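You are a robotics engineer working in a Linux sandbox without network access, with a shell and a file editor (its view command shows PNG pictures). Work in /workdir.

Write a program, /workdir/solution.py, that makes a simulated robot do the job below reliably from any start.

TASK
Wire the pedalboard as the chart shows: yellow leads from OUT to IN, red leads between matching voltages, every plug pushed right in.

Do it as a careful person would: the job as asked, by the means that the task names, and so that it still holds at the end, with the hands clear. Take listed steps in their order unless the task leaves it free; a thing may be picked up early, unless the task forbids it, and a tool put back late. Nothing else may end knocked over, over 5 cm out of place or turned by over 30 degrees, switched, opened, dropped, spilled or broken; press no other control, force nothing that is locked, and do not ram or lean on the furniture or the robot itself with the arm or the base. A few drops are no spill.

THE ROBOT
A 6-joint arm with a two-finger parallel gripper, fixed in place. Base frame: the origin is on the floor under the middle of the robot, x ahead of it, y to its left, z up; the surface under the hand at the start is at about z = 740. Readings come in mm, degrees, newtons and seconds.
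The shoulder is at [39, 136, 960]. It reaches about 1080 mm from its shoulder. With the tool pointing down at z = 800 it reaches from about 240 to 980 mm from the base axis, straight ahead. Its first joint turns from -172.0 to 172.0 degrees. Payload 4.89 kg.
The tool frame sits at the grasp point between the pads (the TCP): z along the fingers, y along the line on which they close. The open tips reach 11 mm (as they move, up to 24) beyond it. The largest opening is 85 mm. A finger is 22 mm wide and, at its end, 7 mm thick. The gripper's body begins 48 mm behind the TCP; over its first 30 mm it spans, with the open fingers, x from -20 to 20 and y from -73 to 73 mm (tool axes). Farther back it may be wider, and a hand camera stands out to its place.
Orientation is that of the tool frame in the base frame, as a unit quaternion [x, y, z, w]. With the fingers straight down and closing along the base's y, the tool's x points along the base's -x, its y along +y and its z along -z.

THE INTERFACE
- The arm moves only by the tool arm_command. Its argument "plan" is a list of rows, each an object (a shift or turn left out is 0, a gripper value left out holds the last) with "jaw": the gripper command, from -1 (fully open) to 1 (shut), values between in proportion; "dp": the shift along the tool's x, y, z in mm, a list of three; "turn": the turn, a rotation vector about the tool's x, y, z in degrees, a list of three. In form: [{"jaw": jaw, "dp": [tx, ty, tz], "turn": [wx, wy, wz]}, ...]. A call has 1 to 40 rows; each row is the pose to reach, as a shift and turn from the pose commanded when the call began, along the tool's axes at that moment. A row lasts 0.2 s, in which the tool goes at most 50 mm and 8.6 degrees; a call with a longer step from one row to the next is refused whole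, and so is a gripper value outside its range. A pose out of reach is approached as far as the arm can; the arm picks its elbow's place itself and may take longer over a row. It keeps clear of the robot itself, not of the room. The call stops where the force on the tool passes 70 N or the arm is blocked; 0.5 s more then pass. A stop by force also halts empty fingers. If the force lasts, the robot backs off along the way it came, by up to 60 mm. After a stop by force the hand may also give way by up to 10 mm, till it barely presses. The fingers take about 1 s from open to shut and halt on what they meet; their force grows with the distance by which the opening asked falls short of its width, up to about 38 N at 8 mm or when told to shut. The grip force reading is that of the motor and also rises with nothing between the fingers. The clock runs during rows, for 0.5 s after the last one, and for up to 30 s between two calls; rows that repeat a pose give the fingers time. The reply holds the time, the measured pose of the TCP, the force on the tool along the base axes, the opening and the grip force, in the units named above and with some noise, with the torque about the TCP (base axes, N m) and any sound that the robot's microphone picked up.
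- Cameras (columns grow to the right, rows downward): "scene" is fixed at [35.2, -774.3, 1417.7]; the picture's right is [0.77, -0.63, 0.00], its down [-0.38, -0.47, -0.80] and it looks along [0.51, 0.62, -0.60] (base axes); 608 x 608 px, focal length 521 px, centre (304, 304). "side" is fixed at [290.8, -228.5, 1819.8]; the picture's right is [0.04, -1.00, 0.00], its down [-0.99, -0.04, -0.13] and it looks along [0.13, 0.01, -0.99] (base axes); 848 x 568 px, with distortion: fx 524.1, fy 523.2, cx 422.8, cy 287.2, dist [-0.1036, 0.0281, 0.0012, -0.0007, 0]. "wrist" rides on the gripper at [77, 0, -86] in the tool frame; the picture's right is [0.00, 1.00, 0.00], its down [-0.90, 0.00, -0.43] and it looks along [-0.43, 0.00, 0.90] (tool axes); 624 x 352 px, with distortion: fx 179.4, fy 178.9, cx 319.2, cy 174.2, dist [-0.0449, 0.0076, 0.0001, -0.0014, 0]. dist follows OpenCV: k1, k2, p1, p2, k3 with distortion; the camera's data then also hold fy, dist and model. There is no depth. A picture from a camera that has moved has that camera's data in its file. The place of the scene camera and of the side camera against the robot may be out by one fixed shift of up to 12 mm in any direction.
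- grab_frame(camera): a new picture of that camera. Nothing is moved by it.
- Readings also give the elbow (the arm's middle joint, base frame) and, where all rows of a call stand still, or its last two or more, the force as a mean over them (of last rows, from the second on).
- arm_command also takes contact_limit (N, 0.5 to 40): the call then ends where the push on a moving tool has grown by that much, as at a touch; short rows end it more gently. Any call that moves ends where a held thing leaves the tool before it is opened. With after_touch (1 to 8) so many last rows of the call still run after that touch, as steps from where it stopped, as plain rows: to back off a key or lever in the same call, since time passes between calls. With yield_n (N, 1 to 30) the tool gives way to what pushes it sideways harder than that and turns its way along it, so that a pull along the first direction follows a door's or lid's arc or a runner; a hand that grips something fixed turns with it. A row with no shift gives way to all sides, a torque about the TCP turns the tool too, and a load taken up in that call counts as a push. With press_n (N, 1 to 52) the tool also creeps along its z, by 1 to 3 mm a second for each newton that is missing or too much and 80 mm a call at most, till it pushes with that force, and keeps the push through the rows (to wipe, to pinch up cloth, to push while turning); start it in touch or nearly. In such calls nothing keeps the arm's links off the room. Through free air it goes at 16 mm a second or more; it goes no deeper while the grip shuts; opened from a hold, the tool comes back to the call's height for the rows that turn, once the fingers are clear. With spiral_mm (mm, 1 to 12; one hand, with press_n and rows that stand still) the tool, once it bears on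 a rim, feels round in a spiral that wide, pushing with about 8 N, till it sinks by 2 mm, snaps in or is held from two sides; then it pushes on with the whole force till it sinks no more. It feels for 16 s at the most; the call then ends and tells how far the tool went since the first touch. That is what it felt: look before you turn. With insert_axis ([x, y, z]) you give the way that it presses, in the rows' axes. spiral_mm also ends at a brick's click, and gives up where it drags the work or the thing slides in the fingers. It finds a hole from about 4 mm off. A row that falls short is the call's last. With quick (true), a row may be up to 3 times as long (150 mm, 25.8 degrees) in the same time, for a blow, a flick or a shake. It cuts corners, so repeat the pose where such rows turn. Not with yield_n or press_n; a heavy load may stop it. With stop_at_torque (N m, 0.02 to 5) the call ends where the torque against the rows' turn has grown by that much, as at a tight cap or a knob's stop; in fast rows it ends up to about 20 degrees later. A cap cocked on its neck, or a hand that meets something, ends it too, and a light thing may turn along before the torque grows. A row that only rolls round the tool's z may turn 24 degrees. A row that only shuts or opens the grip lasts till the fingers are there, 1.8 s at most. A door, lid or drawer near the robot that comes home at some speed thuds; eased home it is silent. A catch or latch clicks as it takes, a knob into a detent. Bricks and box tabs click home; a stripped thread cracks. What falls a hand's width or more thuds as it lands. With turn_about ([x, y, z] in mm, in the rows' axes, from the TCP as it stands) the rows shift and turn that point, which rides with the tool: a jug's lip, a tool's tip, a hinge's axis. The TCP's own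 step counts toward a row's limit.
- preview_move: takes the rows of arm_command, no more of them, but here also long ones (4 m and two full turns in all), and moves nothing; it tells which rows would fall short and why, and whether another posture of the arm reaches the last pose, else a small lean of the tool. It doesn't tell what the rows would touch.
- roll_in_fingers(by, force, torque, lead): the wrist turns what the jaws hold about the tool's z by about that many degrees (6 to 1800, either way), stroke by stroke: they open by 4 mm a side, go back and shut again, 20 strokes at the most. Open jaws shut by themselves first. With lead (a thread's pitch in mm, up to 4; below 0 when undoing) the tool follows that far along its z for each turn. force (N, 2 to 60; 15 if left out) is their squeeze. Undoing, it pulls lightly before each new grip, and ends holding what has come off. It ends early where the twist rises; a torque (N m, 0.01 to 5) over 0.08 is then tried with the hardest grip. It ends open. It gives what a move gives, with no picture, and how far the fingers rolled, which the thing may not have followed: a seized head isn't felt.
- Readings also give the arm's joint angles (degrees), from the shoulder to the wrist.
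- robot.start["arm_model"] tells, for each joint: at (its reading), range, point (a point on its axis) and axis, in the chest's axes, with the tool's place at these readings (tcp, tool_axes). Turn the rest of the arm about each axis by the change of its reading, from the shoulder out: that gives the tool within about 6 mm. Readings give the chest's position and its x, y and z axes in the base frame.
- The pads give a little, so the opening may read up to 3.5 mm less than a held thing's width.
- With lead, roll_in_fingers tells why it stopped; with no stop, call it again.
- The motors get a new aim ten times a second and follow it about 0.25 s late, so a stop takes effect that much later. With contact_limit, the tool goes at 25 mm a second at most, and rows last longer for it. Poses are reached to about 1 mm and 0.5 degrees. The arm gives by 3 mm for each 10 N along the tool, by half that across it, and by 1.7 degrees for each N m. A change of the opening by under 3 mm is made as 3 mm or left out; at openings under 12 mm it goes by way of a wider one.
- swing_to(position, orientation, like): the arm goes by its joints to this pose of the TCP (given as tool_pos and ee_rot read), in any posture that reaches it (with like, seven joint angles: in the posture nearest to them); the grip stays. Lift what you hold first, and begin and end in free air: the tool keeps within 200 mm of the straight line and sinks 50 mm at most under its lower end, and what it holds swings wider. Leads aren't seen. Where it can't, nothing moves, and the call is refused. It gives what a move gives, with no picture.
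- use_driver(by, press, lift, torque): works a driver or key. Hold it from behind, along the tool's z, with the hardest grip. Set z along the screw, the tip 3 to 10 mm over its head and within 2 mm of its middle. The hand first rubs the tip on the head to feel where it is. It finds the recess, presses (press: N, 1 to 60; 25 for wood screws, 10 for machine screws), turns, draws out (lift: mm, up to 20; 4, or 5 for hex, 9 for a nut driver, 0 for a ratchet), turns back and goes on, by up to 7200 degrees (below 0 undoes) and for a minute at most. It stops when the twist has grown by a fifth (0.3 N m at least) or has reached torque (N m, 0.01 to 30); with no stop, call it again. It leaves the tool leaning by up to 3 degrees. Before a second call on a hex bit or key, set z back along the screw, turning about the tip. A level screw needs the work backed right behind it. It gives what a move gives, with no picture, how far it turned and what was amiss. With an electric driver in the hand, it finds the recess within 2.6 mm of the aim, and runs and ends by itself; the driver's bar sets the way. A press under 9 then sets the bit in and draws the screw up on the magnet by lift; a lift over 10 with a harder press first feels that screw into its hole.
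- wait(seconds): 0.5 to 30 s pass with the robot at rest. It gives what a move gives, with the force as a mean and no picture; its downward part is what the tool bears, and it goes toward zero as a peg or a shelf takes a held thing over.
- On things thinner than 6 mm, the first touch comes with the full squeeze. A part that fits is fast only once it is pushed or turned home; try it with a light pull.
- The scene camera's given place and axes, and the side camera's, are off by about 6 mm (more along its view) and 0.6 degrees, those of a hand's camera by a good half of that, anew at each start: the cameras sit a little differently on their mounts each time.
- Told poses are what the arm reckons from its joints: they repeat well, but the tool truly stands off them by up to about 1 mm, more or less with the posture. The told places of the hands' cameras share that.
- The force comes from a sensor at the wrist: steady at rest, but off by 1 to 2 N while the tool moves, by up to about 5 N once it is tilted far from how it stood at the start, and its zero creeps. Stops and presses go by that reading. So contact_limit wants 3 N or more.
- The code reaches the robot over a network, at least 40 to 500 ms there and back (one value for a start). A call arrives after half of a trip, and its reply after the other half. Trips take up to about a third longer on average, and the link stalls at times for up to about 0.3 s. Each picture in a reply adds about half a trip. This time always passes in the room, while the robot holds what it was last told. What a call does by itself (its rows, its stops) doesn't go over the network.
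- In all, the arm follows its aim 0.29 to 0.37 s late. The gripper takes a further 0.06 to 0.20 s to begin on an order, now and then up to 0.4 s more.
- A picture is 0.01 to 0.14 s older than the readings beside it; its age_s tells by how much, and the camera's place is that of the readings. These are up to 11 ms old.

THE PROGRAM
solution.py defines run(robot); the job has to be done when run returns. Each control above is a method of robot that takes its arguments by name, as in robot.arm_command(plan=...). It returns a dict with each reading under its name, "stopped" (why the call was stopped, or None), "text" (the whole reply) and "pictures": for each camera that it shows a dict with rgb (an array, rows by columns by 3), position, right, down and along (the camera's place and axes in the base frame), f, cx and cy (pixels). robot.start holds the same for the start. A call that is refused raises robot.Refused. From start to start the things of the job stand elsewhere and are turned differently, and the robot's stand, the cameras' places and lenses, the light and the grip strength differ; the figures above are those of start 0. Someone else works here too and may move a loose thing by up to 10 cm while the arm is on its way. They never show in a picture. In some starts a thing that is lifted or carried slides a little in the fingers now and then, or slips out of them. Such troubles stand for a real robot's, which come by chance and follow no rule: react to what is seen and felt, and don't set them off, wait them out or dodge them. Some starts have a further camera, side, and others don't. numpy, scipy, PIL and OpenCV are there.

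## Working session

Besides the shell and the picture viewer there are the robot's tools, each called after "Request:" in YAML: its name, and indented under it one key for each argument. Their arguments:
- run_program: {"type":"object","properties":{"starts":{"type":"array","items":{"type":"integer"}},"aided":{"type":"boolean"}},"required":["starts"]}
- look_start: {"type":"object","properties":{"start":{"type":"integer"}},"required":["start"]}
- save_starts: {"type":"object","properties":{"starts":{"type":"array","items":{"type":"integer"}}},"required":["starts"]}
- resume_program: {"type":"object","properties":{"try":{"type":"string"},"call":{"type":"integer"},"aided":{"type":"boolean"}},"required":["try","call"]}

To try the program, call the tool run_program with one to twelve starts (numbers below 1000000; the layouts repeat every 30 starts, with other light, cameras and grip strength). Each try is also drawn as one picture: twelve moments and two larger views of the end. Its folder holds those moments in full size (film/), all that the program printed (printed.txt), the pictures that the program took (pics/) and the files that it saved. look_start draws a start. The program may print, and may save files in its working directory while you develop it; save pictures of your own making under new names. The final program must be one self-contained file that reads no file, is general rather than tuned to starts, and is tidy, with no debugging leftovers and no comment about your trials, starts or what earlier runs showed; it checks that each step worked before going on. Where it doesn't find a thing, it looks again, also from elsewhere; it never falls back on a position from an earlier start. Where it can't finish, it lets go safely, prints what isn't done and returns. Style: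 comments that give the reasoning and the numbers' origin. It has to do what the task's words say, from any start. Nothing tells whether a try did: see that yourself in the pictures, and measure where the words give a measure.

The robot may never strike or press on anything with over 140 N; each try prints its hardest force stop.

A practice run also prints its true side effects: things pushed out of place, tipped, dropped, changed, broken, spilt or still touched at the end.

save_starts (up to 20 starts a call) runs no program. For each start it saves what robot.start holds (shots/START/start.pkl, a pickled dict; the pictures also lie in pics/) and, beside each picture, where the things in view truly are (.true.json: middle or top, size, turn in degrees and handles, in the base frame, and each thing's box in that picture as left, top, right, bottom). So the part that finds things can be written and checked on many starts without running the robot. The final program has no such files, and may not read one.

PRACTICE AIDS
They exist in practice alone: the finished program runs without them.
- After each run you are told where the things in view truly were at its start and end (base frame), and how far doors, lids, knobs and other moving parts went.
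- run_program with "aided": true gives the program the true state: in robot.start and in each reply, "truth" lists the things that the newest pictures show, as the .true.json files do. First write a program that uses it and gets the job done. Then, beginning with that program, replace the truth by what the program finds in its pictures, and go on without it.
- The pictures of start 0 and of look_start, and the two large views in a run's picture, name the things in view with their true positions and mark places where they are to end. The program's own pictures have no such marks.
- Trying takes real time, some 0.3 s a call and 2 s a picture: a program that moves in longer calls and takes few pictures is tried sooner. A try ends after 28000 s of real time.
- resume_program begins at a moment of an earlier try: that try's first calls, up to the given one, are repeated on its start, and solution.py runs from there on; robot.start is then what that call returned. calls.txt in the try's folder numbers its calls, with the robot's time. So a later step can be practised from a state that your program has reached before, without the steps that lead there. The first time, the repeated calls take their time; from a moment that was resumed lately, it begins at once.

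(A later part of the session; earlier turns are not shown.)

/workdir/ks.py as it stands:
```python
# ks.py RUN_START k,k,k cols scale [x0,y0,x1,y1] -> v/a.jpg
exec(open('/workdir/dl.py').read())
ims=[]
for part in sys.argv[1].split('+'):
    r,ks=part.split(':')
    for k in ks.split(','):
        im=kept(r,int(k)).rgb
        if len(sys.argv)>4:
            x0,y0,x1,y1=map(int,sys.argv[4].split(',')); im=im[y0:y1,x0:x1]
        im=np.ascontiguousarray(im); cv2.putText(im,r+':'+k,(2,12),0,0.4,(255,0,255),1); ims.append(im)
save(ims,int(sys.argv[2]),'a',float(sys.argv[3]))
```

```bash
cd /workdir && sed -n 255,650p src/50_job.py
```

```text
                        + 150 * old + 70 * any(paired(plug, other) for other in found)
                        + 150 * max(0.8 - plug.quality, 0))

            near = [plug for plug in found if np.linalg.norm(plug.tail - anchor) < kind.cord and doubt(plug) < 150]
            if near:
                plug = self.free_ends[first] = min(near, key=doubt)
                self.loose = [other for other in found if other is not plug] or self.loose
                return plug, found[plug]
        raise Setback(f'the free end of the lead in {first} was not found')

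    def others(self, plug):
        return [other for other in self.loose if apart(plug, other)]

    def refit(self, views, plug, reach):
        """The plug as all these views show it; taken to lie flat where it nearly does."""
        found = find_plugs(views, plug.kind, plug.middle + box_points([-reach] * 3, [reach] * 3, 2.0), False, 1)
        fitted = max([fit_free(views, plug), *found], key=lambda p: p.quality)
        if fitted.quality < 0.55 or np.linalg.norm(fitted.middle - plug.middle) > 2 * reach:
            log('LOST', show(self.room, plug), show(self.room, fitted))  # DEV
            raise Setback('the plug is not where it was')
        flat = self.room.table + plug.kind.radius
        log('FIT', len(views), show(self.room, fitted))  # DEV
        if fitted.middle[2] < flat + 1.5 and fitted.axis[2] > -0.06:      # only its cord can tip it, tail up
            level = Plug(plug.kind, np.append(fitted.middle[:2], flat), unit(fitted.axis * (1, 1, 0)))
            fitted = fit_lying(views, level)
        return fitted


# ---------------------------------------------------------------------------------------------
# Handling plugs.
# ---------------------------------------------------------------------------------------------
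PECKS = ((0, 0), (-2.5, 0), (2.5, 0), (-5, 0), (0, 2.2), (0, -2.2), (5, 0))     # a hole takes a pin 1.5 mm off
STIFFNESS = 2.9         # N for each mm that the arm is asked past a contact
GRIP_PUSH = 18.0        # N; from about 21 N on a barrel slides through the pads
MOST_PUSH = 55.0        # N; a push fit takes 45 N at most
BOOT = 4.5              # the fingers read more than this on a boot, less on a cord
LEANS = (0.0, 6.0, -6.0, 12.0, -12.0)       # of a patch plug that stands loose in its jack
PROUD = 3.0             # plugs that have snapped home look up to 2.2 mm higher than flush
LOOSE = PROUD + 1.5     # from farther off, a plug's height is measured less well


class Handler(Lookout):
    """Takes plugs, puts them down and plugs them in."""

    def ease_to(self, pose):
        """The last few mm to a pose close to something hard. At speed a touch would be a blow."""
        if not self.arm.move(pose, step=5.0, settle=1, contact_limit=8.0):
            if np.linalg.norm(self.arm.measured[0] - pose[0]) > 3.0:
                raise Setback('something is in the way')

    def pick(self, plug, views, name, wish=None, skip=()):
        """Takes a plug that these views show, after measuring it from close by.

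        Returns where it was, and whether it is held in a way that it can be put into this socket.
        """
        arm, room = self.arm, self.room
        arm.opening, lying = work_opening(plug.kind), plug.middle[2] < room.table + 20
        grasp = plan_grasp(room, plug, name, self.others(plug), views, wish, skip)
        if grasp and lying and len(views) < 2:
            views = [*views, self.look_across(plug, views[0])]
            plug = self.refit(views, plug, 8.0)
            grasp = plan_grasp(room, plug, name, self.others(plug), views, wish, skip)
        if grasp:
            self.travel(shifted(grasp.pose, grasp.approach), skip=skip)
            views = [*views, arm.look()]
            plug = self.refit(views, plug, 5.0)
            grasp = plan_grasp(room, plug, name, self.others(plug), views, azimuth_of(grasp.pose[1][:, 0]), skip)
        if not grasp:
            if lying and not self.spread(plug, views):
                self.slide_out(plug)
            raise Setback('there was no room to take the plug')
        self.shut_on(plug, grasp, skip)
        self.loose = self.others(plug)
        return plug, grasp.direct

    def spread(self, plug, views):
        """Parts the plugs of a patch lead by opening the fingers between its cords, as one of them
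        can't be slid without the other. False if it doesn't lie that way."""
        arm, pose = self.arm, plan_spreading(self.room, plug, self.others(plug), views)
        if pose is None:
            return False
        arm.opening = 0.0
        self.travel(shifted(pose, APPROACH * UP))
        arm.resync()
        self.move(shifted(pose, 15 * UP), step=20.0)
        self.ease_to(pose)
        arm.look()  # DEV
        arm.grip(SPREAD)
        self.move(pose, settle=25)      # the cord takes some seconds to keep a new shape
        arm.look()  # DEV
        arm.grip(SPREAD / 2)
        self.back_off(APPROACH * UP)
        log('SPREAD', show(self.room, plug))  # DEV
        return True

    def slide_out(self, plug):
        """Makes room for the fingers beside a plug, by sliding it lengthwise under one fingertip.

        A finger that is pushed down between two barrels jams, and a plug that is rolled aside
        is rolled back by its cord.
        """
        arm, room = self.arm, self.room
        way = plan_sliding(room, plug, self.others(plug), not all(apart(plug, end) for end in self.free_ends.values()))
        if way is None:
            return
        arm.opening = SLIDING
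        self.travel(shifted(way[0], 50 * UP))
        near = find_plugs([arm.look()], plug.kind, plug.middle + box_points((-12, -12, 0), (12, 12, 0), 2.0), True, 2)
        miss = min([other.middle - plug.middle for other in near], key=np.linalg.norm, default=np.full(3, 99.0))
        log('SLIDE', show(room, plug), [show(room, p) for p in near], ((way[-1][0] - way[0][0]) @ room.board.rot).round(1))  # DEV
        if np.linalg.norm(miss) > 8:
            raise Setback('the plug is not where it was')
        way = [shifted(pose, miss) for pose in way]
        arm.resync()
        self.move(shifted(way[0], 10 * UP), way[0], step=10.0, settle=1)
        self.move(*[way[0]] * 5, *way, step=4.0, settle=1, press_n=4.0)
        arm.look()  # DEV
        self.move(shifted(way[-1], 40 * UP), step=10.0)

    def shut_on(self, plug, grasp, skip):
        arm, kind = self.arm, plug.kind
        log('GRASP', round(grasp.score, 1), hand_angles(*grasp.pose).round(), np.degrees(np.arccos(plug.axis @ grasp.pose[1][:, 2])).round(), grasp.direct, true_miss(self, plug))  # DEV
        if np.linalg.norm(grasp.pose[0] + grasp.approach - arm.pose[0]) > 10:
            self.travel(shifted(grasp.pose, grasp.approach), skip=skip)
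        arm.resync()
        self.move(shifted(grasp.pose, grasp.approach / 3), step=20.0)
        self.ease_to(grasp.pose)
        held, arm.tare = plug.to_tool(arm.measured), arm.force
        arm.grip(0.0)
        if abs(arm.width - 2 * kind.radius) > 1.5:
            raise Setback(f'the fingers shut to {arm.width:.0f} mm')
        # The pads have centred the plug and turned it into their plane.
        self.held = Plug(kind, held.middle * (1, 0, 1), unit(held.axis * (1, 0, 1)))

    def let_go(self):
        """Opens the fingers a little, and rises clear of what they held."""
        self.held = None
        self.arm.grip(work_opening(YELLOW))
        self.back_off(20 * UP, 30 * UP - 25 * self.arm.pose[1][:, 2])

    def carry_lead(self, goal, settle):
        """Lifts a whole lead by the plug that is held until it hangs free, then takes it to the goal."""
        room, hang = self.room, self.held.kind.hang
        here = self.arm.pose[0]
        beneath = room.board.origin[2] if room.board_distance(np.append(here[:2], 790.0)) < 20 else room.table
        via = [np.append(here[:2], max(here[2], beneath + hang + 45))]
        sides = np.sign(room.board.to_local([here, goal[0]])[:, 0])
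        if self.held.kind is RED and sides[0] != sides[1]:
            # To the far side it goes in front of the sockets, where nothing stands high.
            via += [room.board.to_base([230 * side, -60, hang + 50]) for side in sides]
        if self.free_ends:      # it might be one of those, or lie under one's cord
            self.wary = max(self.wary, 1)
        self.travel(goal, hang=hang, via=via, settle=settle)

    def put_down(self, name, bonus):
        """Lays the lead that is held where it is easy to take to this socket. The bonus counts for
        taking it by the same plug again."""
        way = plan_put_down(self.room, self.held, name, self.arm.pose[0], self.loose, self.scans)
        if way is None:
            raise Setback('no room to put the lead down')
        self.carry_lead(way[0], 3)
        self.move(way[1], step=15.0)
        self.ease_to(way[2])
        self.loose.append(self.held.to_base(self.arm.measured))
        self.put = self.loose[-1], bonus
        log('PUT', show(self.room, self.loose[-1]))  # DEV
        self.let_go()

    def check_hold(self):
        """Follows a plug that has slid along in the fingers, unless a cord hides it. Returns the view."""
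        view, plug = self.arm.look(), self.held.to_base(self.arm.measured)
        offset = axial_offset(view, plug)
        log('HOLD', offset, in_hand(self))  # DEV
        if offset is not None:
            self.held = self.held.moved(offset * self.held.axis)
        else:
            frame = axes(plug.axis, view.position - plug.tail)
            boot = plug.tail + grid((0.65 * plug.kind.radius,), (-1.2, 0, 1.2), range(2, 8)) @ frame.T
            if clutter([view], boot).max() < 0.5:
                raise Setback('the plug sits askew in the fingers')
        return view

    def lean_at(self, name, wish, spread=75):
        lean = plan_lean(self.room, self.held, name, wish, spread)
        if lean is None:
            raise Setback(f'no room for the hand at {name}')
        return lean.azimuth

    def over(self, name, lean, height):
        """The pose with the held plug's pin this high over a socket."""
        return upright_pose(self.held, self.room.board.socket(name) + (self.held.kind.pin + height) * UP, lean)

    def pin_offset(self, name):
        """From a socket's mouth to the tip of the held plug, by the arm's readings."""
        return self.held.to_base(self.arm.measured).tip - self.room.board.socket(name)

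    def standing_in(self, view, name, kind, tilts=(0.0,)):
        """The plug that stands in this socket, right in or not, if the view shows one. One that is
        only started may lean to the side a little: tilts are the angles to try."""
        home, mouth = self.room.plug_in(name, kind), self.room.board.socket(name)
        across = unit(np.cross(UP, view.position - mouth))
        for tilt in np.radians(tilts):
            axis = np.sin(tilt) * across - np.cos(tilt) * UP
            plug = Plug(kind, mouth - kind.barrel / 2 * axis, axis)
            offset = axial_offset(view, plug, kind.pin + 4)
            if offset is not None:
                plug = plug.moved(offset * axis)
                fitted = fit_plug([view], plug, across[None], across[None])
                log('STANDING', name, round(np.degrees(tilt)), offset, ((fitted.tip - plug.tip) @ across).round(1), round(fitted.quality, 2), true_miss(self, plug))  # DEV
                if offset > -0.88 * kind.pin and np.linalg.norm(fitted.tip - plug.tip) < 3:
                    return home.moved(-offset * UP)
        return None

    def find_hole(self, name, lean):
        """Starts the pin in its socket. On the rim it doesn't sink under a second, harder push.

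        Then it tries next to that, first along the hand's lean, where the pads don't centre a plug.
        It is lifted for each try, as dragging it would turn it in the fingers.
        """
        arm = self.arm
        arm.resync()
        for along, aside in PECKS:
            off = along * heading(lean) + aside * heading(lean + 90.0)
            hover, touch, push = (shifted(self.over(name, lean, height), off) for height in (HOVER, -2.5, -6.0))
            arm.tare, arm.snapped = arm.force, False
            self.move(hover, touch, step=8.0, settle=1)
            before = arm.measured[0][2]
            self.move(push, step=8.0, settle=1)
            log('PROBE', along, aside, round(before - arm.measured[0][2], 1), self.pin_offset(name).round(1), arm.load.round(1))  # DEV
            # What it has just sunk and how deep it is add up to 2.4 mm at most on the rim, to 3.2 in a hole.
            if before - arm.measured[0][2] - self.pin_offset(name)[2] > 2.8:
                return
            self.move(hover, step=8.0, settle=2)
            self.check_hold()
        raise Setback(f'the pin did not find {name}')

    def push_down(self, most, longest):
        """Pushes in steps of at most longest, until the plug snaps home or bears the most force."""
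        arm, start = self.arm, self.arm.measured[0][2]
        for _ in range(30):
            missing = (GRIP_PUSH if arm.snapped else most) - arm.load[2]
            if missing < 3 or arm.width < BOOT or start - arm.measured[0][2] > YELLOW.pin:
                break
            # A side load jams the pin, so the hand gives way to it: the arm takes 7 N for a mm.
            step = arm.load * (1, 1, 0) / 7 - min(missing / STIFFNESS + 1, longest) * UP
            whole = arm.move(shifted(arm.pose, step), settle=2)
            if arm.snapped and not whole:       # one that had jammed goes home with a jolt
                arm.resync()
                return
            self.check(whole)
            log('PUSH', round(start - arm.measured[0][2], 1), arm.load.round(1), arm.snapped)  # DEV
        self.move(shifted(arm.pose, max(arm.load[2], 0.0) / STIFFNESS * UP), settle=1)

    def push_in(self, name, exit_way=(), tries=2):
        """Pushes in the held plug, whose pin is started in this socket, lets go and backs off: by the
        shifts of exit_way, or else along the fingers."""
        arm, kind = self.arm, self.held.kind
        self.push_down(GRIP_PUSH, 8.0)
        if not arm.snapped:
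            with suppress(Setback):     # with its pin in the socket, it can't be askew
                self.check_hold()
            if self.pin_offset(name)[2] > -2.0:
                self.move(shifted(arm.pose, 4 * HOVER * UP))
                raise Setback(f'the plug does not enter {name}')
        felt = self.room.plug_in(name, kind).moved((self.pin_offset(name)[2] + kind.pin) * UP)
        held, self.held = self.held, None
        rot = arm.pose[1]
        right_in, plug = self.confirm(name, felt)
        if plug and not right_in and tries > 1:
            self.move((plug.middle - rot @ held.middle, rot), step=10.0, turn=5.0, settle=2)
            self.start_anew(name, held)
            self.push_in(name, exit_way, tries - 1)
            return
        self.back_off(*(exit_way or [10 * UP - 45 * rot[:, 2]]))
        if not right_in:
            raise Setback(f'the plug is not home in {name}')

    def start_anew(self, name, held):
        """A plug that stays proud under the hardest push may have a cord under it. So it is drawn
        out, high enough for a cord to spring back, and comes in low from the side, sweeping it away."""
        arm, lean = self.arm, hand_angles(*self.arm.pose)[0]
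        arm.grip(0.0)
        if not arm.shift(90 * UP, step=15.0, contact_limit=GRIP_PUSH):
            raise Setback(f'the plug is stuck in {name}')
        self.held = held
        self.check(True)
        self.started.remove(name)
        arm.resync()
        self.check_hold()
        aside = (25 if name in OUTLETS else -25) * self.room.board.v
        low = self.over(name, lean, HOVER / 2)
        for pose in (shifted(arm.pose, aside), shifted(low, aside), low):
            self.move(pose, step=15.0, contact_limit=SNAG)
        self.find_hole(name, lean)

    def plug_in(self, name, lean, exit_way=()):
        """From over a socket: puts the held plug right in and lets go."""
        self.find_hole(name, lean)
        self.push_in(name, exit_way)

    def push_standing(self, name, kind):
        """Pushes in the plug in this socket, if a close look shows it standing proud there."""
        arm, room, skip = self.arm, self.room, (name,)
        arm.opening = work_opening(kind)
        plug = room.plug_in(name, kind).moved(0.75 * kind.pin * UP)
        grasp = plan_grasp(room, plug, name, [], [], room.board.facing + 180.0, skip)
        if not grasp:
            raise Setback(f'no room to take the plug in {name}')
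        self.travel(shifted(grasp.pose, grasp.approach), skip=skip)
        standing = self.standing_in(arm.look(), name, kind, LEANS)
        if not standing or (name in room.seated and standing.face[2] < room.board.origin[2] + LOOSE):
            self.started.discard(name)
            return
        room.seated.pop(name, None)
        self.started.add(name)
        arm.snapped = False
        if standing.face[2] > room.board.origin[2] + 6:
            self.shut_on(standing, grasp._replace(pose=shifted(grasp.pose, standing.middle - plug.middle)), skip)
            self.push_in(name)
        else:       # round the barrel of so low a plug, the fingers would meet its neighbour
            right_in = self.confirm(name, standing)[0]
            self.back_off(grasp.approach)
            if not right_in:
                raise Setback(f'the plug is not home in {name}')

    def confirm(self, name, felt):
        """Lets go of a plug that was pushed in, and presses it until it is seen to be right in.
        Where a cord hides it, the place at which the fingers last felt it has to do.

        Returns whether it is right in, and the plug as it stands, if that is known.
        """
        arm, home = self.arm, self.room.plug_in(name, felt.kind)
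        self.started.add(name)
        arm.grip(2 * home.kind.radius + 8)
        arm.resync()
        # With the pads beside the boot, the camera sees all of the barrel.
        beside_boot = (home.tail - 2 * UP - arm.pose[1] @ (PAD, 0, TIP), arm.pose[1])
        pressed = False
        for attempt in range(4):
            self.move(beside_boot, step=20.0, turn=5.0, settle=1)
            plug = self.standing_in(arm.look(), name, home.kind) or felt
            # Without a snap it has to have borne the hardest push, and to look flush.
            most = PROUD if arm.snapped else PROUD / 2 if pressed else -np.inf
            if plug and (plug.middle - home.middle)[2] < most:
                self.started.remove(name)
                self.room.seated[name] = home.kind
                return True, plug
            if not plug or attempt == 3:
                return False, plug
            felt = self.press_home(plug)
            pressed = felt is not None

    def press_home(self, plug):
        """Shut on the boot, the fingers bear on the barrel's shoulder, and can push with any force.

        They lean just enough for the cord to pass the palm, with their lower corners on the axis,
        or farther on if the cord has tilted the plug out of their reach.
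        Returns the plug as they leave it; None if they found no boot, or slid off it.
        """
        arm, opening, felt = self.arm, self.arm.opening, None
        lean, shoulder = hand_angles(*arm.pose)[0], plug.tail - plug.kind.boot * UP
        rot, corner = hand_rotation(lean, -20.0), (PAD - 1, 0, TIP)
        for farther in (0.0, 2.5, 5.0):
            self.move((shoulder + 3 * UP + farther * heading(lean) - rot @ corner, rot), step=10.0, turn=5.0, settle=2)
            arm.tare, arm.snapped = arm.force, False
            arm.grip(0.0)
            log('PRESS', arm.width, farther)  # DEV
            if BOOT < arm.width < 10:       # on the boot, not on the cord or the barrel
                self.push_down(MOST_PUSH, 4.0)
            width = arm.width
            if BOOT < width < 10 or arm.snapped:
                felt = plug.moved((arm.measured[0] + rot @ corner - shoulder)[2] * UP)
                log('FELT', round(felt.face[2] - self.room.board.origin[2], 1))  # DEV
            arm.grip(opening)
            if felt or width > BOOT:
                break
        return felt


# ---------------------------------------------------------------------------------------------
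# The job.
# ---------------------------------------------------------------------------------------------
ROUNDS, TRIES = 3, 6
PATIENCE = 3600.0       # s; the job takes a third of this


class Job(Handler):
    def take_lead(self, kind, name, count):
        """Takes a plug of a free lead, after laying the lead nearer if it is out of easy reach."""
        for _ in range(3):
            plug, direct = self.pick(*self.find_lead(kind, name, count), name)
            partners = [other for other in self.loose if paired(plug, other)]
            if len(partners) == 1:
                self.loose.remove(partners[0])
            if direct:
                self.put = None
```

```bash
cd /workdir && cat src/40_arm.py src/dev.py; grep -n "SETBACK" runs/045_start1295/log.txt | head -30; wc -l runs/045_start1295/log.txt
```

```text
# ---------------------------------------------------------------------------------------------
# The robot.
# ---------------------------------------------------------------------------------------------
class Setback(Exception):
    """A step didn't work; whoever catches this looks again and makes a new plan."""


class Caught(Exception):
    """The hand is caught in a cord, and could get free only by tearing at it."""


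class Arm:
    """Absolute poses on top of the robot's relative rows. pose is the one last commanded."""

    def __init__(self, robot):
        self.robot = robot
        self.reading = robot.start
        self.pose = self.measured
        self.opening = OPEN
        self.astray = False         # whether the robot's commanded pose may be off ours
        self.tare = np.zeros(3)     # the force reading with nothing touched
        self.snapped = False        # whether a plug was heard to snap home since this was reset
        self.correction, self.gains = np.zeros(6), 1.0      # of the hand camera

    @property
    def measured(self):
        return (np.array(self.reading['tool_pos'], float),
                Rotation.from_quat(self.reading['ee_rot']).as_matrix())

    @property
    def force(self):
        return np.array(self.reading.get('mean force', self.reading['ft_force']), float)

    @property
    def load(self):
        return self.force - self.tare

    @property
    def width(self):
        return self.reading['gripper_width']

    def rows(self, positions, rots):
        position, rot = self.pose
        turns = Rotation.from_matrix(rot.T @ rots).as_rotvec(degrees=True)
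        return [{'dp': shift.tolist(), 'turn': turn.tolist(), 'jaw': 1.0 - 2.0 * self.opening / OPEN}
                for shift, turn in zip((positions - position) @ rot, turns)]

    def command(self, positions, rots, **options):
        """One call. True if it ran through all of its rows."""
        try:
            self.reading = self.robot.arm_command(plan=self.rows(positions, rots), **options)
        except self.robot.Refused as refusal:
            raise Setback(f'a move was refused ({refusal})') from None
        self.snapped |= any(line.startswith('heard') and 'snap' in line
                            for line in self.reading['text'].splitlines())
        whole = not self.reading['stopped'] and 'out of reach' not in self.reading['text']
        self.pose = positions[-1], rots[-1]
        if not whole or 'press_n' in options:
            self.pose, self.astray = self.measured, True
        trace(self, len(positions), options)  # DEV
        return whole

    def resync(self):
        """In free air: counts from where the tool is, which takes out the arm's 1 mm of error.

        After a stop our commanded pose may be off the robot's, turn and all.
        """
        if self.astray:
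            self.shift(np.zeros(3), settle=2)
            log('RESYNC', (self.measured[0] - self.pose[0]).round(1))  # DEV
        self.pose = self.measured if self.astray else (self.measured[0], self.pose[1])
        self.astray = False

    def follow(self, positions, rots, **options):
        """Any number of rows. True if the arm got through them without a stop."""
        while len(positions):
            # A call takes 40 rows, and a row's turn is ambiguous from half a turn on.
            turned = Rotation.from_matrix(self.pose[1].T @ rots[:40]).magnitude() > np.radians(170)
            count = np.argmax(turned) if turned.any() else 40
            if not self.command(positions[:count], rots[:count], **options):
                return False
            positions, rots = positions[count:], rots[count:]
        return True

    def move(self, *poses, step=45.0, turn=8.0, settle=0, **options):
        """Straight legs through the poses, and settle more rows at the last."""
        return self.follow(*interpolate([self.pose, *poses, *[poses[-1]] * settle], step, turn), **options)

    def shift(self, by, **options):
        return self.move((self.pose[0] + by, self.pose[1]), **options)

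    def grip(self, opening):
        self.opening = opening
        self.shift(np.zeros(3), settle=1)

    def look(self, camera='wrist'):
        reply = self.robot.grab_frame(camera=camera)
        picture = reply['pictures'][camera]
        self.truth = reply.get('truth')  # DEV
        keep(self, picture, camera)  # DEV
        return self.view(picture, camera)

    def view(self, picture, camera):
        if camera != 'wrist':
            return View(picture)
        return View(picture, (self.measured, self.width), self.correction, self.gains)


import pickle as _pk, time as _tm
_KEPT=[0]; _T=[_tm.time(),_tm.process_time()]
_LOG=[None]
def log(*a):
    if _LOG[0] is None: _LOG[0]=open('log.txt','a',buffering=1)
    print(*a,file=_LOG[0])
_STD=('time','tool_pos','ee_rot','ft_force','torque','gripper_width','gripper_force','joint angles','elbow','chest position','chest axes',"joints allow a turn about the tool's z of",'mean force')
def trace(arm,n,options):
    L=arm.reading; extra=[l[:150] for l in L['text'].split('\n') if l.split(':')[0] not in _STD+('stops so far',)]
    o={k:(np.round(v,2).tolist() if not isinstance(v,bool) else v) for k,v in options.items() if k!='insert_axis'}
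    now=[_tm.time(),_tm.process_time()]
    log('   t%.0f (%.1f/%.1f) %dr'%(L['time'],now[0]-_T[0],now[1]-_T[1],n),o or '','p',L['tool_pos'],'F',arm.force.round(1).tolist(),'w',L['gripper_width'],'e%.1f/%.2f'%(np.linalg.norm(arm.measured[0]-arm.pose[0]),np.degrees(Rotation.from_matrix(arm.measured[1].T@arm.pose[1]).magnitude())),extra or '')
    _T[:]=now
def keep(arm,picture,camera):
    _KEPT[0]+=1
    d={k:v for k,v in picture.items() if k!='rgb'}
    d['jpg']=cv2.imencode('.png',picture['rgb'])[1]
    d.update(camera=camera,correction=arm.correction,gains=arm.gains,tool=arm.measured,width=arm.width,time=arm.reading['time'],truth=getattr(arm,'truth',None))
    _pk.dump(d,open('k%03d.pkl'%_KEPT[0],'wb')); log('   k%03d'%_KEPT[0],camera)

def show(room,p):
    m=room.board.to_local(p.middle); a=p.axis@room.board.rot
    return '(%.0f %.0f %.1f az%.0f el%.0f q%.2f)'%(*m,np.degrees(np.arctan2(-a[0],a[1]))%360,np.degrees(np.arcsin(a[2])),p.quality)

def _true(job,p):
    T=[t for t in (getattr(job.arm,'truth',None) or []) if t['name'].startswith(p.kind.colour) and t['name'].endswith('plug')]
    c=p.middle+p.axis*(10 if p.kind is YELLOW else 0)
    T=[t for t in T if np.linalg.norm(t['centre']-c)<25]
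    return (min(T,key=lambda t:np.linalg.norm(t['centre']-c)),c) if T else (None,c)
def in_hand(job):
    t,c=_true(job,job.held.to_base(job.arm.measured)); r=job.arm.measured[1]
    return '' if t is None else 'true: out %.1f up %.1f tilt %d'%((t['centre']-c)@unit(r[:,0]*(1,1,0)),(t['centre']-c)[2],t['tilt'])
def true_miss(job,p):
    t,c=_true(job,p)
    return '' if t is None else 'err %s at %s tilt %d'%(((c-t['centre'])@job.room.board.rot).round(1),job.room.board.to_local(t['centre']).round(),t['tilt'])
702:SETBACK ('9V', 'FUZZ DC') there was no room to take the plug
725:SETBACK ('9V', 'FUZZ DC') something is in the way
746:SETBACK ('9V', 'FUZZ DC') something is in the way
769:SETBACK ('9V', 'FUZZ DC') something is in the way
790:SETBACK ('9V', 'FUZZ DC') something is in the way
810:SETBACK ('9V', 'FUZZ DC') something is in the way
890:SETBACK ('9V', 'FUZZ DC') something is in the way
910:SETBACK ('9V', 'FUZZ DC') something is in the way
931:SETBACK ('9V', 'FUZZ DC') something is in the way
951:SETBACK ('9V', 'FUZZ DC') something is in the way
972:SETBACK ('9V', 'FUZZ DC') something is in the way
993:SETBACK ('9V', 'FUZZ DC') something is in the way
1078:SETBACK ('9V', 'FUZZ DC') something is in the way
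1098:SETBACK ('9V', 'FUZZ DC') something is in the way
1119:SETBACK ('9V', 'FUZZ DC') something is in the way
1140:SETBACK ('9V', 'FUZZ DC') something is in the way
1161:SETBACK ('9V', 'FUZZ DC') something is in the way
1182:SETBACK ('9V', 'FUZZ DC') something is in the way
1261 runs/045_start1295/log.txt
```

```bash
cd /workdir && sed -n 672,790p runs/045_start1295/log.txt | cut -c1-260
```

```text
HOLD 0.625 
   t811 (6.1/0.0) 3r  p [736.1, -65.4, 843.4] F [-2.1, 0.2, 1.0] w 12.0 e1.1/0.32 
   t812 (3.0/0.0) 2r  p [736.0, -65.6, 841.2] F [-1.3, 1.3, 3.8] w 12.0 e2.3/0.24 
PROBE 0 0 2.2 [-0.7 -0.  -3.8] [-1.4  1.4  5.3]
   t814 (4.4/0.0) 3r  p [736.0, -65.8, 837.7] F [-2.2, 1.6, 7.4] w 12.0 e4.1/0.23 
PUSH 3.5 [-2.3  1.7  8.9] False
   t815 (5.4/0.0) 3r  p [735.9, -65.9, 835.1] F [-3.3, 1.9, 12.7] w 12.0 e5.7/0.35 ['heard: snap']
PUSH 6.1 [-3.4  2.  14.2] True
   t816 (3.4/0.0) 3r  p [735.9, -65.9, 835.1] F [-4.2, 0.6, 18.3] w 12.0 e8.0/0.47 
PUSH 6.1 [-4.3  0.7 19.8] True
   t817 (3.0/0.0) 2r  p [735.9, -65.6, 835.3] F [-0.5, -0.9, 1.4] w 12.0 e1.6/0.14 
   t819 (2.7/0.0) 2r  p [735.8, -64.6, 834.3] F [0.0, -0.4, -0.3] w 20.7 e0.4/0.14 
   t820 (0.8/0.0) 3r  p [736.1, -53.2, 865.3] F [-0.3, 1.2, -1.7] w 20.7 e0.7/0.14 
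   k102 wrist
STANDING 12V 0 -0.125 -0.4 0.87 
   t823 (2.7/0.0) 3r {'contact_limit': 7.0} p [736.0, -80.3, 911.9] F [-0.1, 0.2, -1.6] w 20.7 e0.8/0.14 
   t828 (2.6/0.4) 2r {'contact_limit': 12.0} p [736.0, -79.4, 994.8] F [0.2, 0.2, -1.6] w 23.7 e0.9/0.14 
   t831 (2.1/0.0) 16r  p [822.9, 251.7, 882.6] F [0.8, 1.3, 0.5] w 23.7 e1.0/0.17 
   k103 wrist
SCAN red -214 131 ['(-220 133 -59.5 az328 el0 q0.85)', '(-209 127 -59.5 az328 el0 q0.84)']
   t834 (3.1/0.7) 6r  p [670.0, 398.7, 882.8] F [0.1, 1.1, 0.6] w 23.7 e0.8/0.18 
   k104 wrist
SCAN red -340 -40 ['(-219 134 -59.5 az328 el0 q0.83)']
   t839 (4.8/0.9) 18r  p [833.6, 207.1, 828.6] F [0.4, 1.2, -0.1] w 26.7 e1.0/0.35 
   k105 wrist
SLIDE (-220 133 -59.5 az328 el0 q0.85) ['(-220 133 -59.5 az328 el0 q0.87)', '(-207 128 -59.5 az328 el0 q0.87)'] [11.9 41.9  0. ]
   t842 (2.4/0.1) 7r  p [832.9, 207.0, 777.9] F [0.4, 1.2, -0.4] w 26.4 e0.5/0.21 
   t846 (16.5/0.0) 19r {'press_n': 4.0} p [873.2, 190.4, 773.8] F [0.3, 0.6, 0.0] w 26.4 e0.0/0.00 
   k106 wrist
   t848 (2.2/0.0) 5r  p [873.0, 189.9, 818.5] F [0.2, 0.9, -0.5] w 26.7 e0.7/0.49 
SETBACK ('9V', 'FUZZ DC') there was no room to take the plug
   k107 wrist
   t849 (1.9/0.0) 3r  p [873.0, 189.9, 818.3] F [0.0, 0.7, -0.5] w 26.7 e0.5/0.49 
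RESYNC [-0.  -0.2  0.5]
   t852 (1.6/0.3) 6r  p [755.6, 179.3, 962.5] F [0.2, 1.1, -0.5] w 26.7 e0.5/0.26 
   k108 wrist
   t855 (3.2/0.3) 14r  p [704.0, -194.8, 962.7] F [-0.1, 0.8, -0.2] w 26.4 e0.9/0.26 
   k109 wrist
BOARD AT [ 0.4 -0.   0. ] -0.08 5 [3.6 6.7 0. ]
   t860 (3.8/0.5) 18r  p [849.8, 187.2, 895.0] F [0.7, 0.7, 0.4] w 23.7 e0.7/0.26 
   k110 wrist
SCAN red -214 130 ['(-211 156 -59.5 az317 el0 q0.99)', '(-205 130 -59.5 az335 el0 q0.88)']
   t865 (4.1/0.8) 14r  p [820.6, 188.0, 821.5] F [0.4, 1.6, 1.3] w 23.7 e0.3/0.24 
   k111 wrist
FIT 2 (-204 131 -60.2 az333 el-1 q0.94)
   t869 (4.3/0.7) 16r  p [816.3, 187.0, 880.4] F [0.1, 0.7, 0.3] w 23.7 e0.4/0.27 
   t870 (1.0/0.0) 3r {'contact_limit': 12.0} p [815.2, 186.4, 869.7] F [0.9, 0.8, 0.2] w 23.7 e0.6/0.29 
   t875 (4.6/0.0) 18r  p [810.1, 184.9, 811.3] F [0.2, 1.2, 0.9] w 23.7 e0.6/0.16 
   k112 wrist
FIT 3 (-204 131 -60.4 az335 el-0 q0.94)
GRASP 1.0 [327.  42.  -0.] 48.0 True 
   t876 (4.6/0.2) 2r  p [808.8, 184.9, 781.0] F [0.0, 1.2, 1.2] w 23.7 e0.6/0.44 
   t878 (5.5/0.0) 4r {'contact_limit': 8.0} p [810.1, 185.0, 773.7] F [0.1, 1.2, 1.4] w 23.7 e0.0/0.00 ["stopped in row 4: the force on the tool changed by as much as was asked; the commanded pose now lies on the row's line, as far along as the tool got"]
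SETBACK ('9V', 'FUZZ DC') something is in the way
   k113 wrist
   t879 (5.7/0.0) 3r  p [810.0, 185.1, 773.8] F [-0.1, 1.4, 1.4] w 23.7 e0.2/0.15 
RESYNC [-0.1  0.1  0.1]
   t883 (6.4/0.5) 13r  p [633.5, 211.1, 962.8] F [0.5, 1.1, 0.7] w 23.7 e0.8/0.10 
   k114 wrist
   t887 (3.2/0.4) 14r  p [592.5, -148.4, 962.6] F [-0.1, 1.1, 0.7] w 23.7 e0.3/0.32 
   k115 wrist
BOARD AT [ 0.1 -0.6  0. ] -0.11 5 [ 2.6 -7.4  0. ]
   t892 (3.8/0.6) 18r  p [788.2, 225.4, 882.9] F [0.9, 1.0, 0.5] w 23.7 e0.6/0.07 
   k116 wrist
SCAN red -208 143 ['(-211 156 -59.5 az316 el0 q0.98)', '(-204 130 -59.5 az336 el0 q0.93)']
   t895 (5.3/0.6) 10r  p [823.7, 167.0, 821.4] F [0.1, 0.6, -2.1] w 23.7 e0.4/0.09 
   k117 wrist
FIT 2 (-204 129 -60.5 az333 el2 q0.80)
   t899 (11.1/0.6) 14r  p [807.8, 184.5, 813.0] F [-0.1, 1.0, 0.7] w 23.7 e0.8/0.12 
   k118 wrist
FIT 3 (-205 129 -60.7 az335 el-0 q0.84)
GRASP 6.7 [327.  42.  -0.] 48.0 True 
   t900 (3.7/0.1) 2r  p [808.8, 184.5, 782.4] F [-0.1, 1.2, 0.9] w 23.7 e0.5/0.28 
   t902 (4.6/0.0) 4r {'contact_limit': 8.0} p [809.7, 184.6, 774.5] F [0.3, 1.4, 1.1] w 23.7 e0.0/0.00 ["stopped in row 4: the force on the tool changed by as much as was asked; the commanded pose now lies on the row's line, as far along as the tool got"]
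SETBACK ('9V', 'FUZZ DC') something is in the way
   k119 wrist
   t903 (6.7/0.0) 3r  p [809.6, 184.6, 774.5] F [0.3, 1.4, 1.2] w 23.7 e0.1/0.20 
RESYNC [-0.1  0.   0. ]
   t907 (6.8/0.4) 13r  p [632.8, 211.7, 962.3] F [0.1, 0.8, 0.6] w 23.7 e0.3/0.25 
   k120 wrist
   t911 (4.1/0.4) 14r  p [592.9, -148.1, 962.4] F [0.1, 0.5, 0.6] w 23.7 e0.3/0.17 
   k121 wrist
BOARD AT [ 0.2 -1.1  0. ] -0.05 6 [ 2.4 -6.9  0. ]
   t916 (4.8/0.6) 18r  p [788.7, 224.5, 883.4] F [0.1, 0.8, 0.2] w 23.7 e0.4/0.17 
   k122 wrist
SCAN red -208 143 ['(-211 157 -59.5 az317 el0 q0.99)', '(-204 130 -59.5 az336 el0 q0.90)']
   t918 (3.1/0.5) 6r  p [808.3, 189.4, 846.4] F [0.1, 0.4, -1.4] w 23.7 e0.4/0.14 
   t921 (4.6/0.0) 5r {'contact_limit': 12.0} p [821.5, 166.3, 821.7] F [0.0, 1.0, -2.2] w 23.7 e0.4/0.26 
   k123 wrist
FIT 2 (-204 130 -60.6 az336 el1 q0.86)
   t923 (7.4/0.5) 3r {'contact_limit': 12.0} p [818.1, 170.2, 820.3] F [0.6, 1.0, -1.8] w 23.7 e0.9/0.32 
   t926 (6.0/0.0) 12r  p [808.0, 184.4, 812.5] F [0.5, 1.4, 0.5] w 23.7 e0.8/0.21 
   k124 wrist
FIT 3 (-204 130 -60.6 az336 el0 q0.88)
GRASP 3.3 [328.  42.  -0.] 48.0 True 
   t927 (3.2/0.1) 2r  p [808.2, 184.3, 782.5] F [0.0, 1.6, 1.4] w 23.7 e0.3/0.24 
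   t929 (5.3/0.0) 4r {'contact_limit': 8.0} p [809.8, 183.6, 773.7] F [1.3, 1.0, 1.1] w 23.7 e0.0/0.00 ["stopped in row 4: the force on the tool changed by as much as was asked; the commanded pose now lies on the row's line, as far along as the tool got"]
SETBACK ('9V', 'FUZZ DC') something is in the way
   k125 wrist
   t930 (6.4/0.0) 3r  p [809.8, 183.6, 773.8] F [1.1, 1.0, 1.0] w 23.7 e0.1/0.00 
RESYNC [0.  0.  0.1]
   t934 (6.5/0.5) 13r  p [632.6, 211.9, 962.7] F [0.3, 1.5, 0.8] w 23.7 e0.5/0.25 
   k126 wrist
   t938 (3.5/0.4) 14r  p [592.5, -147.7, 962.0] F [0.6, 1.6, 0.5] w 23.7 e0.7/0.09 
   k127 wrist
BOARD AT [ -1. -15.   0.] 0.17 2 [3.7 5.6 0. ]
   t943 (4.9/0.6) 18r  p [789.2, 224.3, 883.9] F [-0.1, 1.3, 0.6] w 23.7 e0.9/0.08 
   k128 wrist
SCAN red -222 143 ['(-226 156 -59.5 az316 el0 q0.99)', '(-219 129 -59.5 az336 el0 q0.90)']
   t946 (6.4/0.6) 10r  p [823.6, 166.8, 821.1] F [-0.8, 1.2, -2.2] w 23.7 e0.9/0.20 
   k129 wrist
FIT 2 (-219 129 -60.7 az334 el1 q0.80)
   t950 (10.4/0.5) 14r  p [808.5, 184.7, 813.4] F [-0.5, 1.0, 1.0] w 23.7 e0.8/0.09 
   k130 wrist
FIT 3 (-219 129 -60.4 az335 el-0 q0.84)
GRASP 4.5 [327.  42.  -0.] 48.0 True 
   t952 (4.1/0.1) 2r  p [808.4, 185.5, 782.4] F [-0.2, 1.5, 1.0] w 23.7 e0.7/0.07 
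   t953 (5.9/0.0) 5r {'contact_limit': 8.0} p [809.6, 185.5, 774.7] F [-0.1, 1.0, 0.9] w 23.7 e0.0/0.00 ["stopped in row 5: the force on the tool changed by as much as was asked; the commanded pose now lies on the row's line, as far along as the tool got"]
SETBACK ('9V', 'FUZZ DC') something is in the way
```

```bash
cd /workdir && grep -n "BOARD AT" runs/045_start1295/log.txt; python3 ks.py 45_1295:110,111,112,113,118,119 2 1.4
```

```text
710:BOARD AT [ 0.4 -0.   0. ] -0.08 5 [3.6 6.7 0. ]
733:BOARD AT [ 0.1 -0.6  0. ] -0.11 5 [ 2.6 -7.4  0. ]
754:BOARD AT [ 0.2 -1.1  0. ] -0.05 6 [ 2.4 -6.9  0. ]
777:BOARD AT [ -1. -15.   0.] 0.17 2 [3.7 5.6 0. ]
818:BOARD AT [ 1.4 13.6  0. ] -0.22 5 [ 3.9 -6.9  0. ]
918:BOARD AT [-0.4  1.1  0. ] -0.11 4 [ 3.1 -6.4  0. ]
959:BOARD AT [0.1 0.2 0. ] -0.0 5 [ 2.5 -6.8  0. ]
980:BOARD AT [-0.1  1.   0. ] -0.07 4 [ 4.1 -5.   0. ]
1106:BOARD AT [-0.1  0.7  0. ] -0.1 4 [ 2.8 -7.4  0. ]
1127:BOARD AT [-0.1  0.9  0. ] -0.12 4 [ 2.8 -6.2  0. ]
1148:BOARD AT [-0.2  0.9  0. ] -0.11 4 [ 2.9 -6.2  0. ]
1169:BOARD AT [-0.3  1.   0. ] -0.11 4 [ 3.  -6.3  0. ]
1190:BOARD AT [-0.3  0.8  0. ] -0.13 4 [ 4.3 -4.8  0. ]
(1479, 1748, 3)
```

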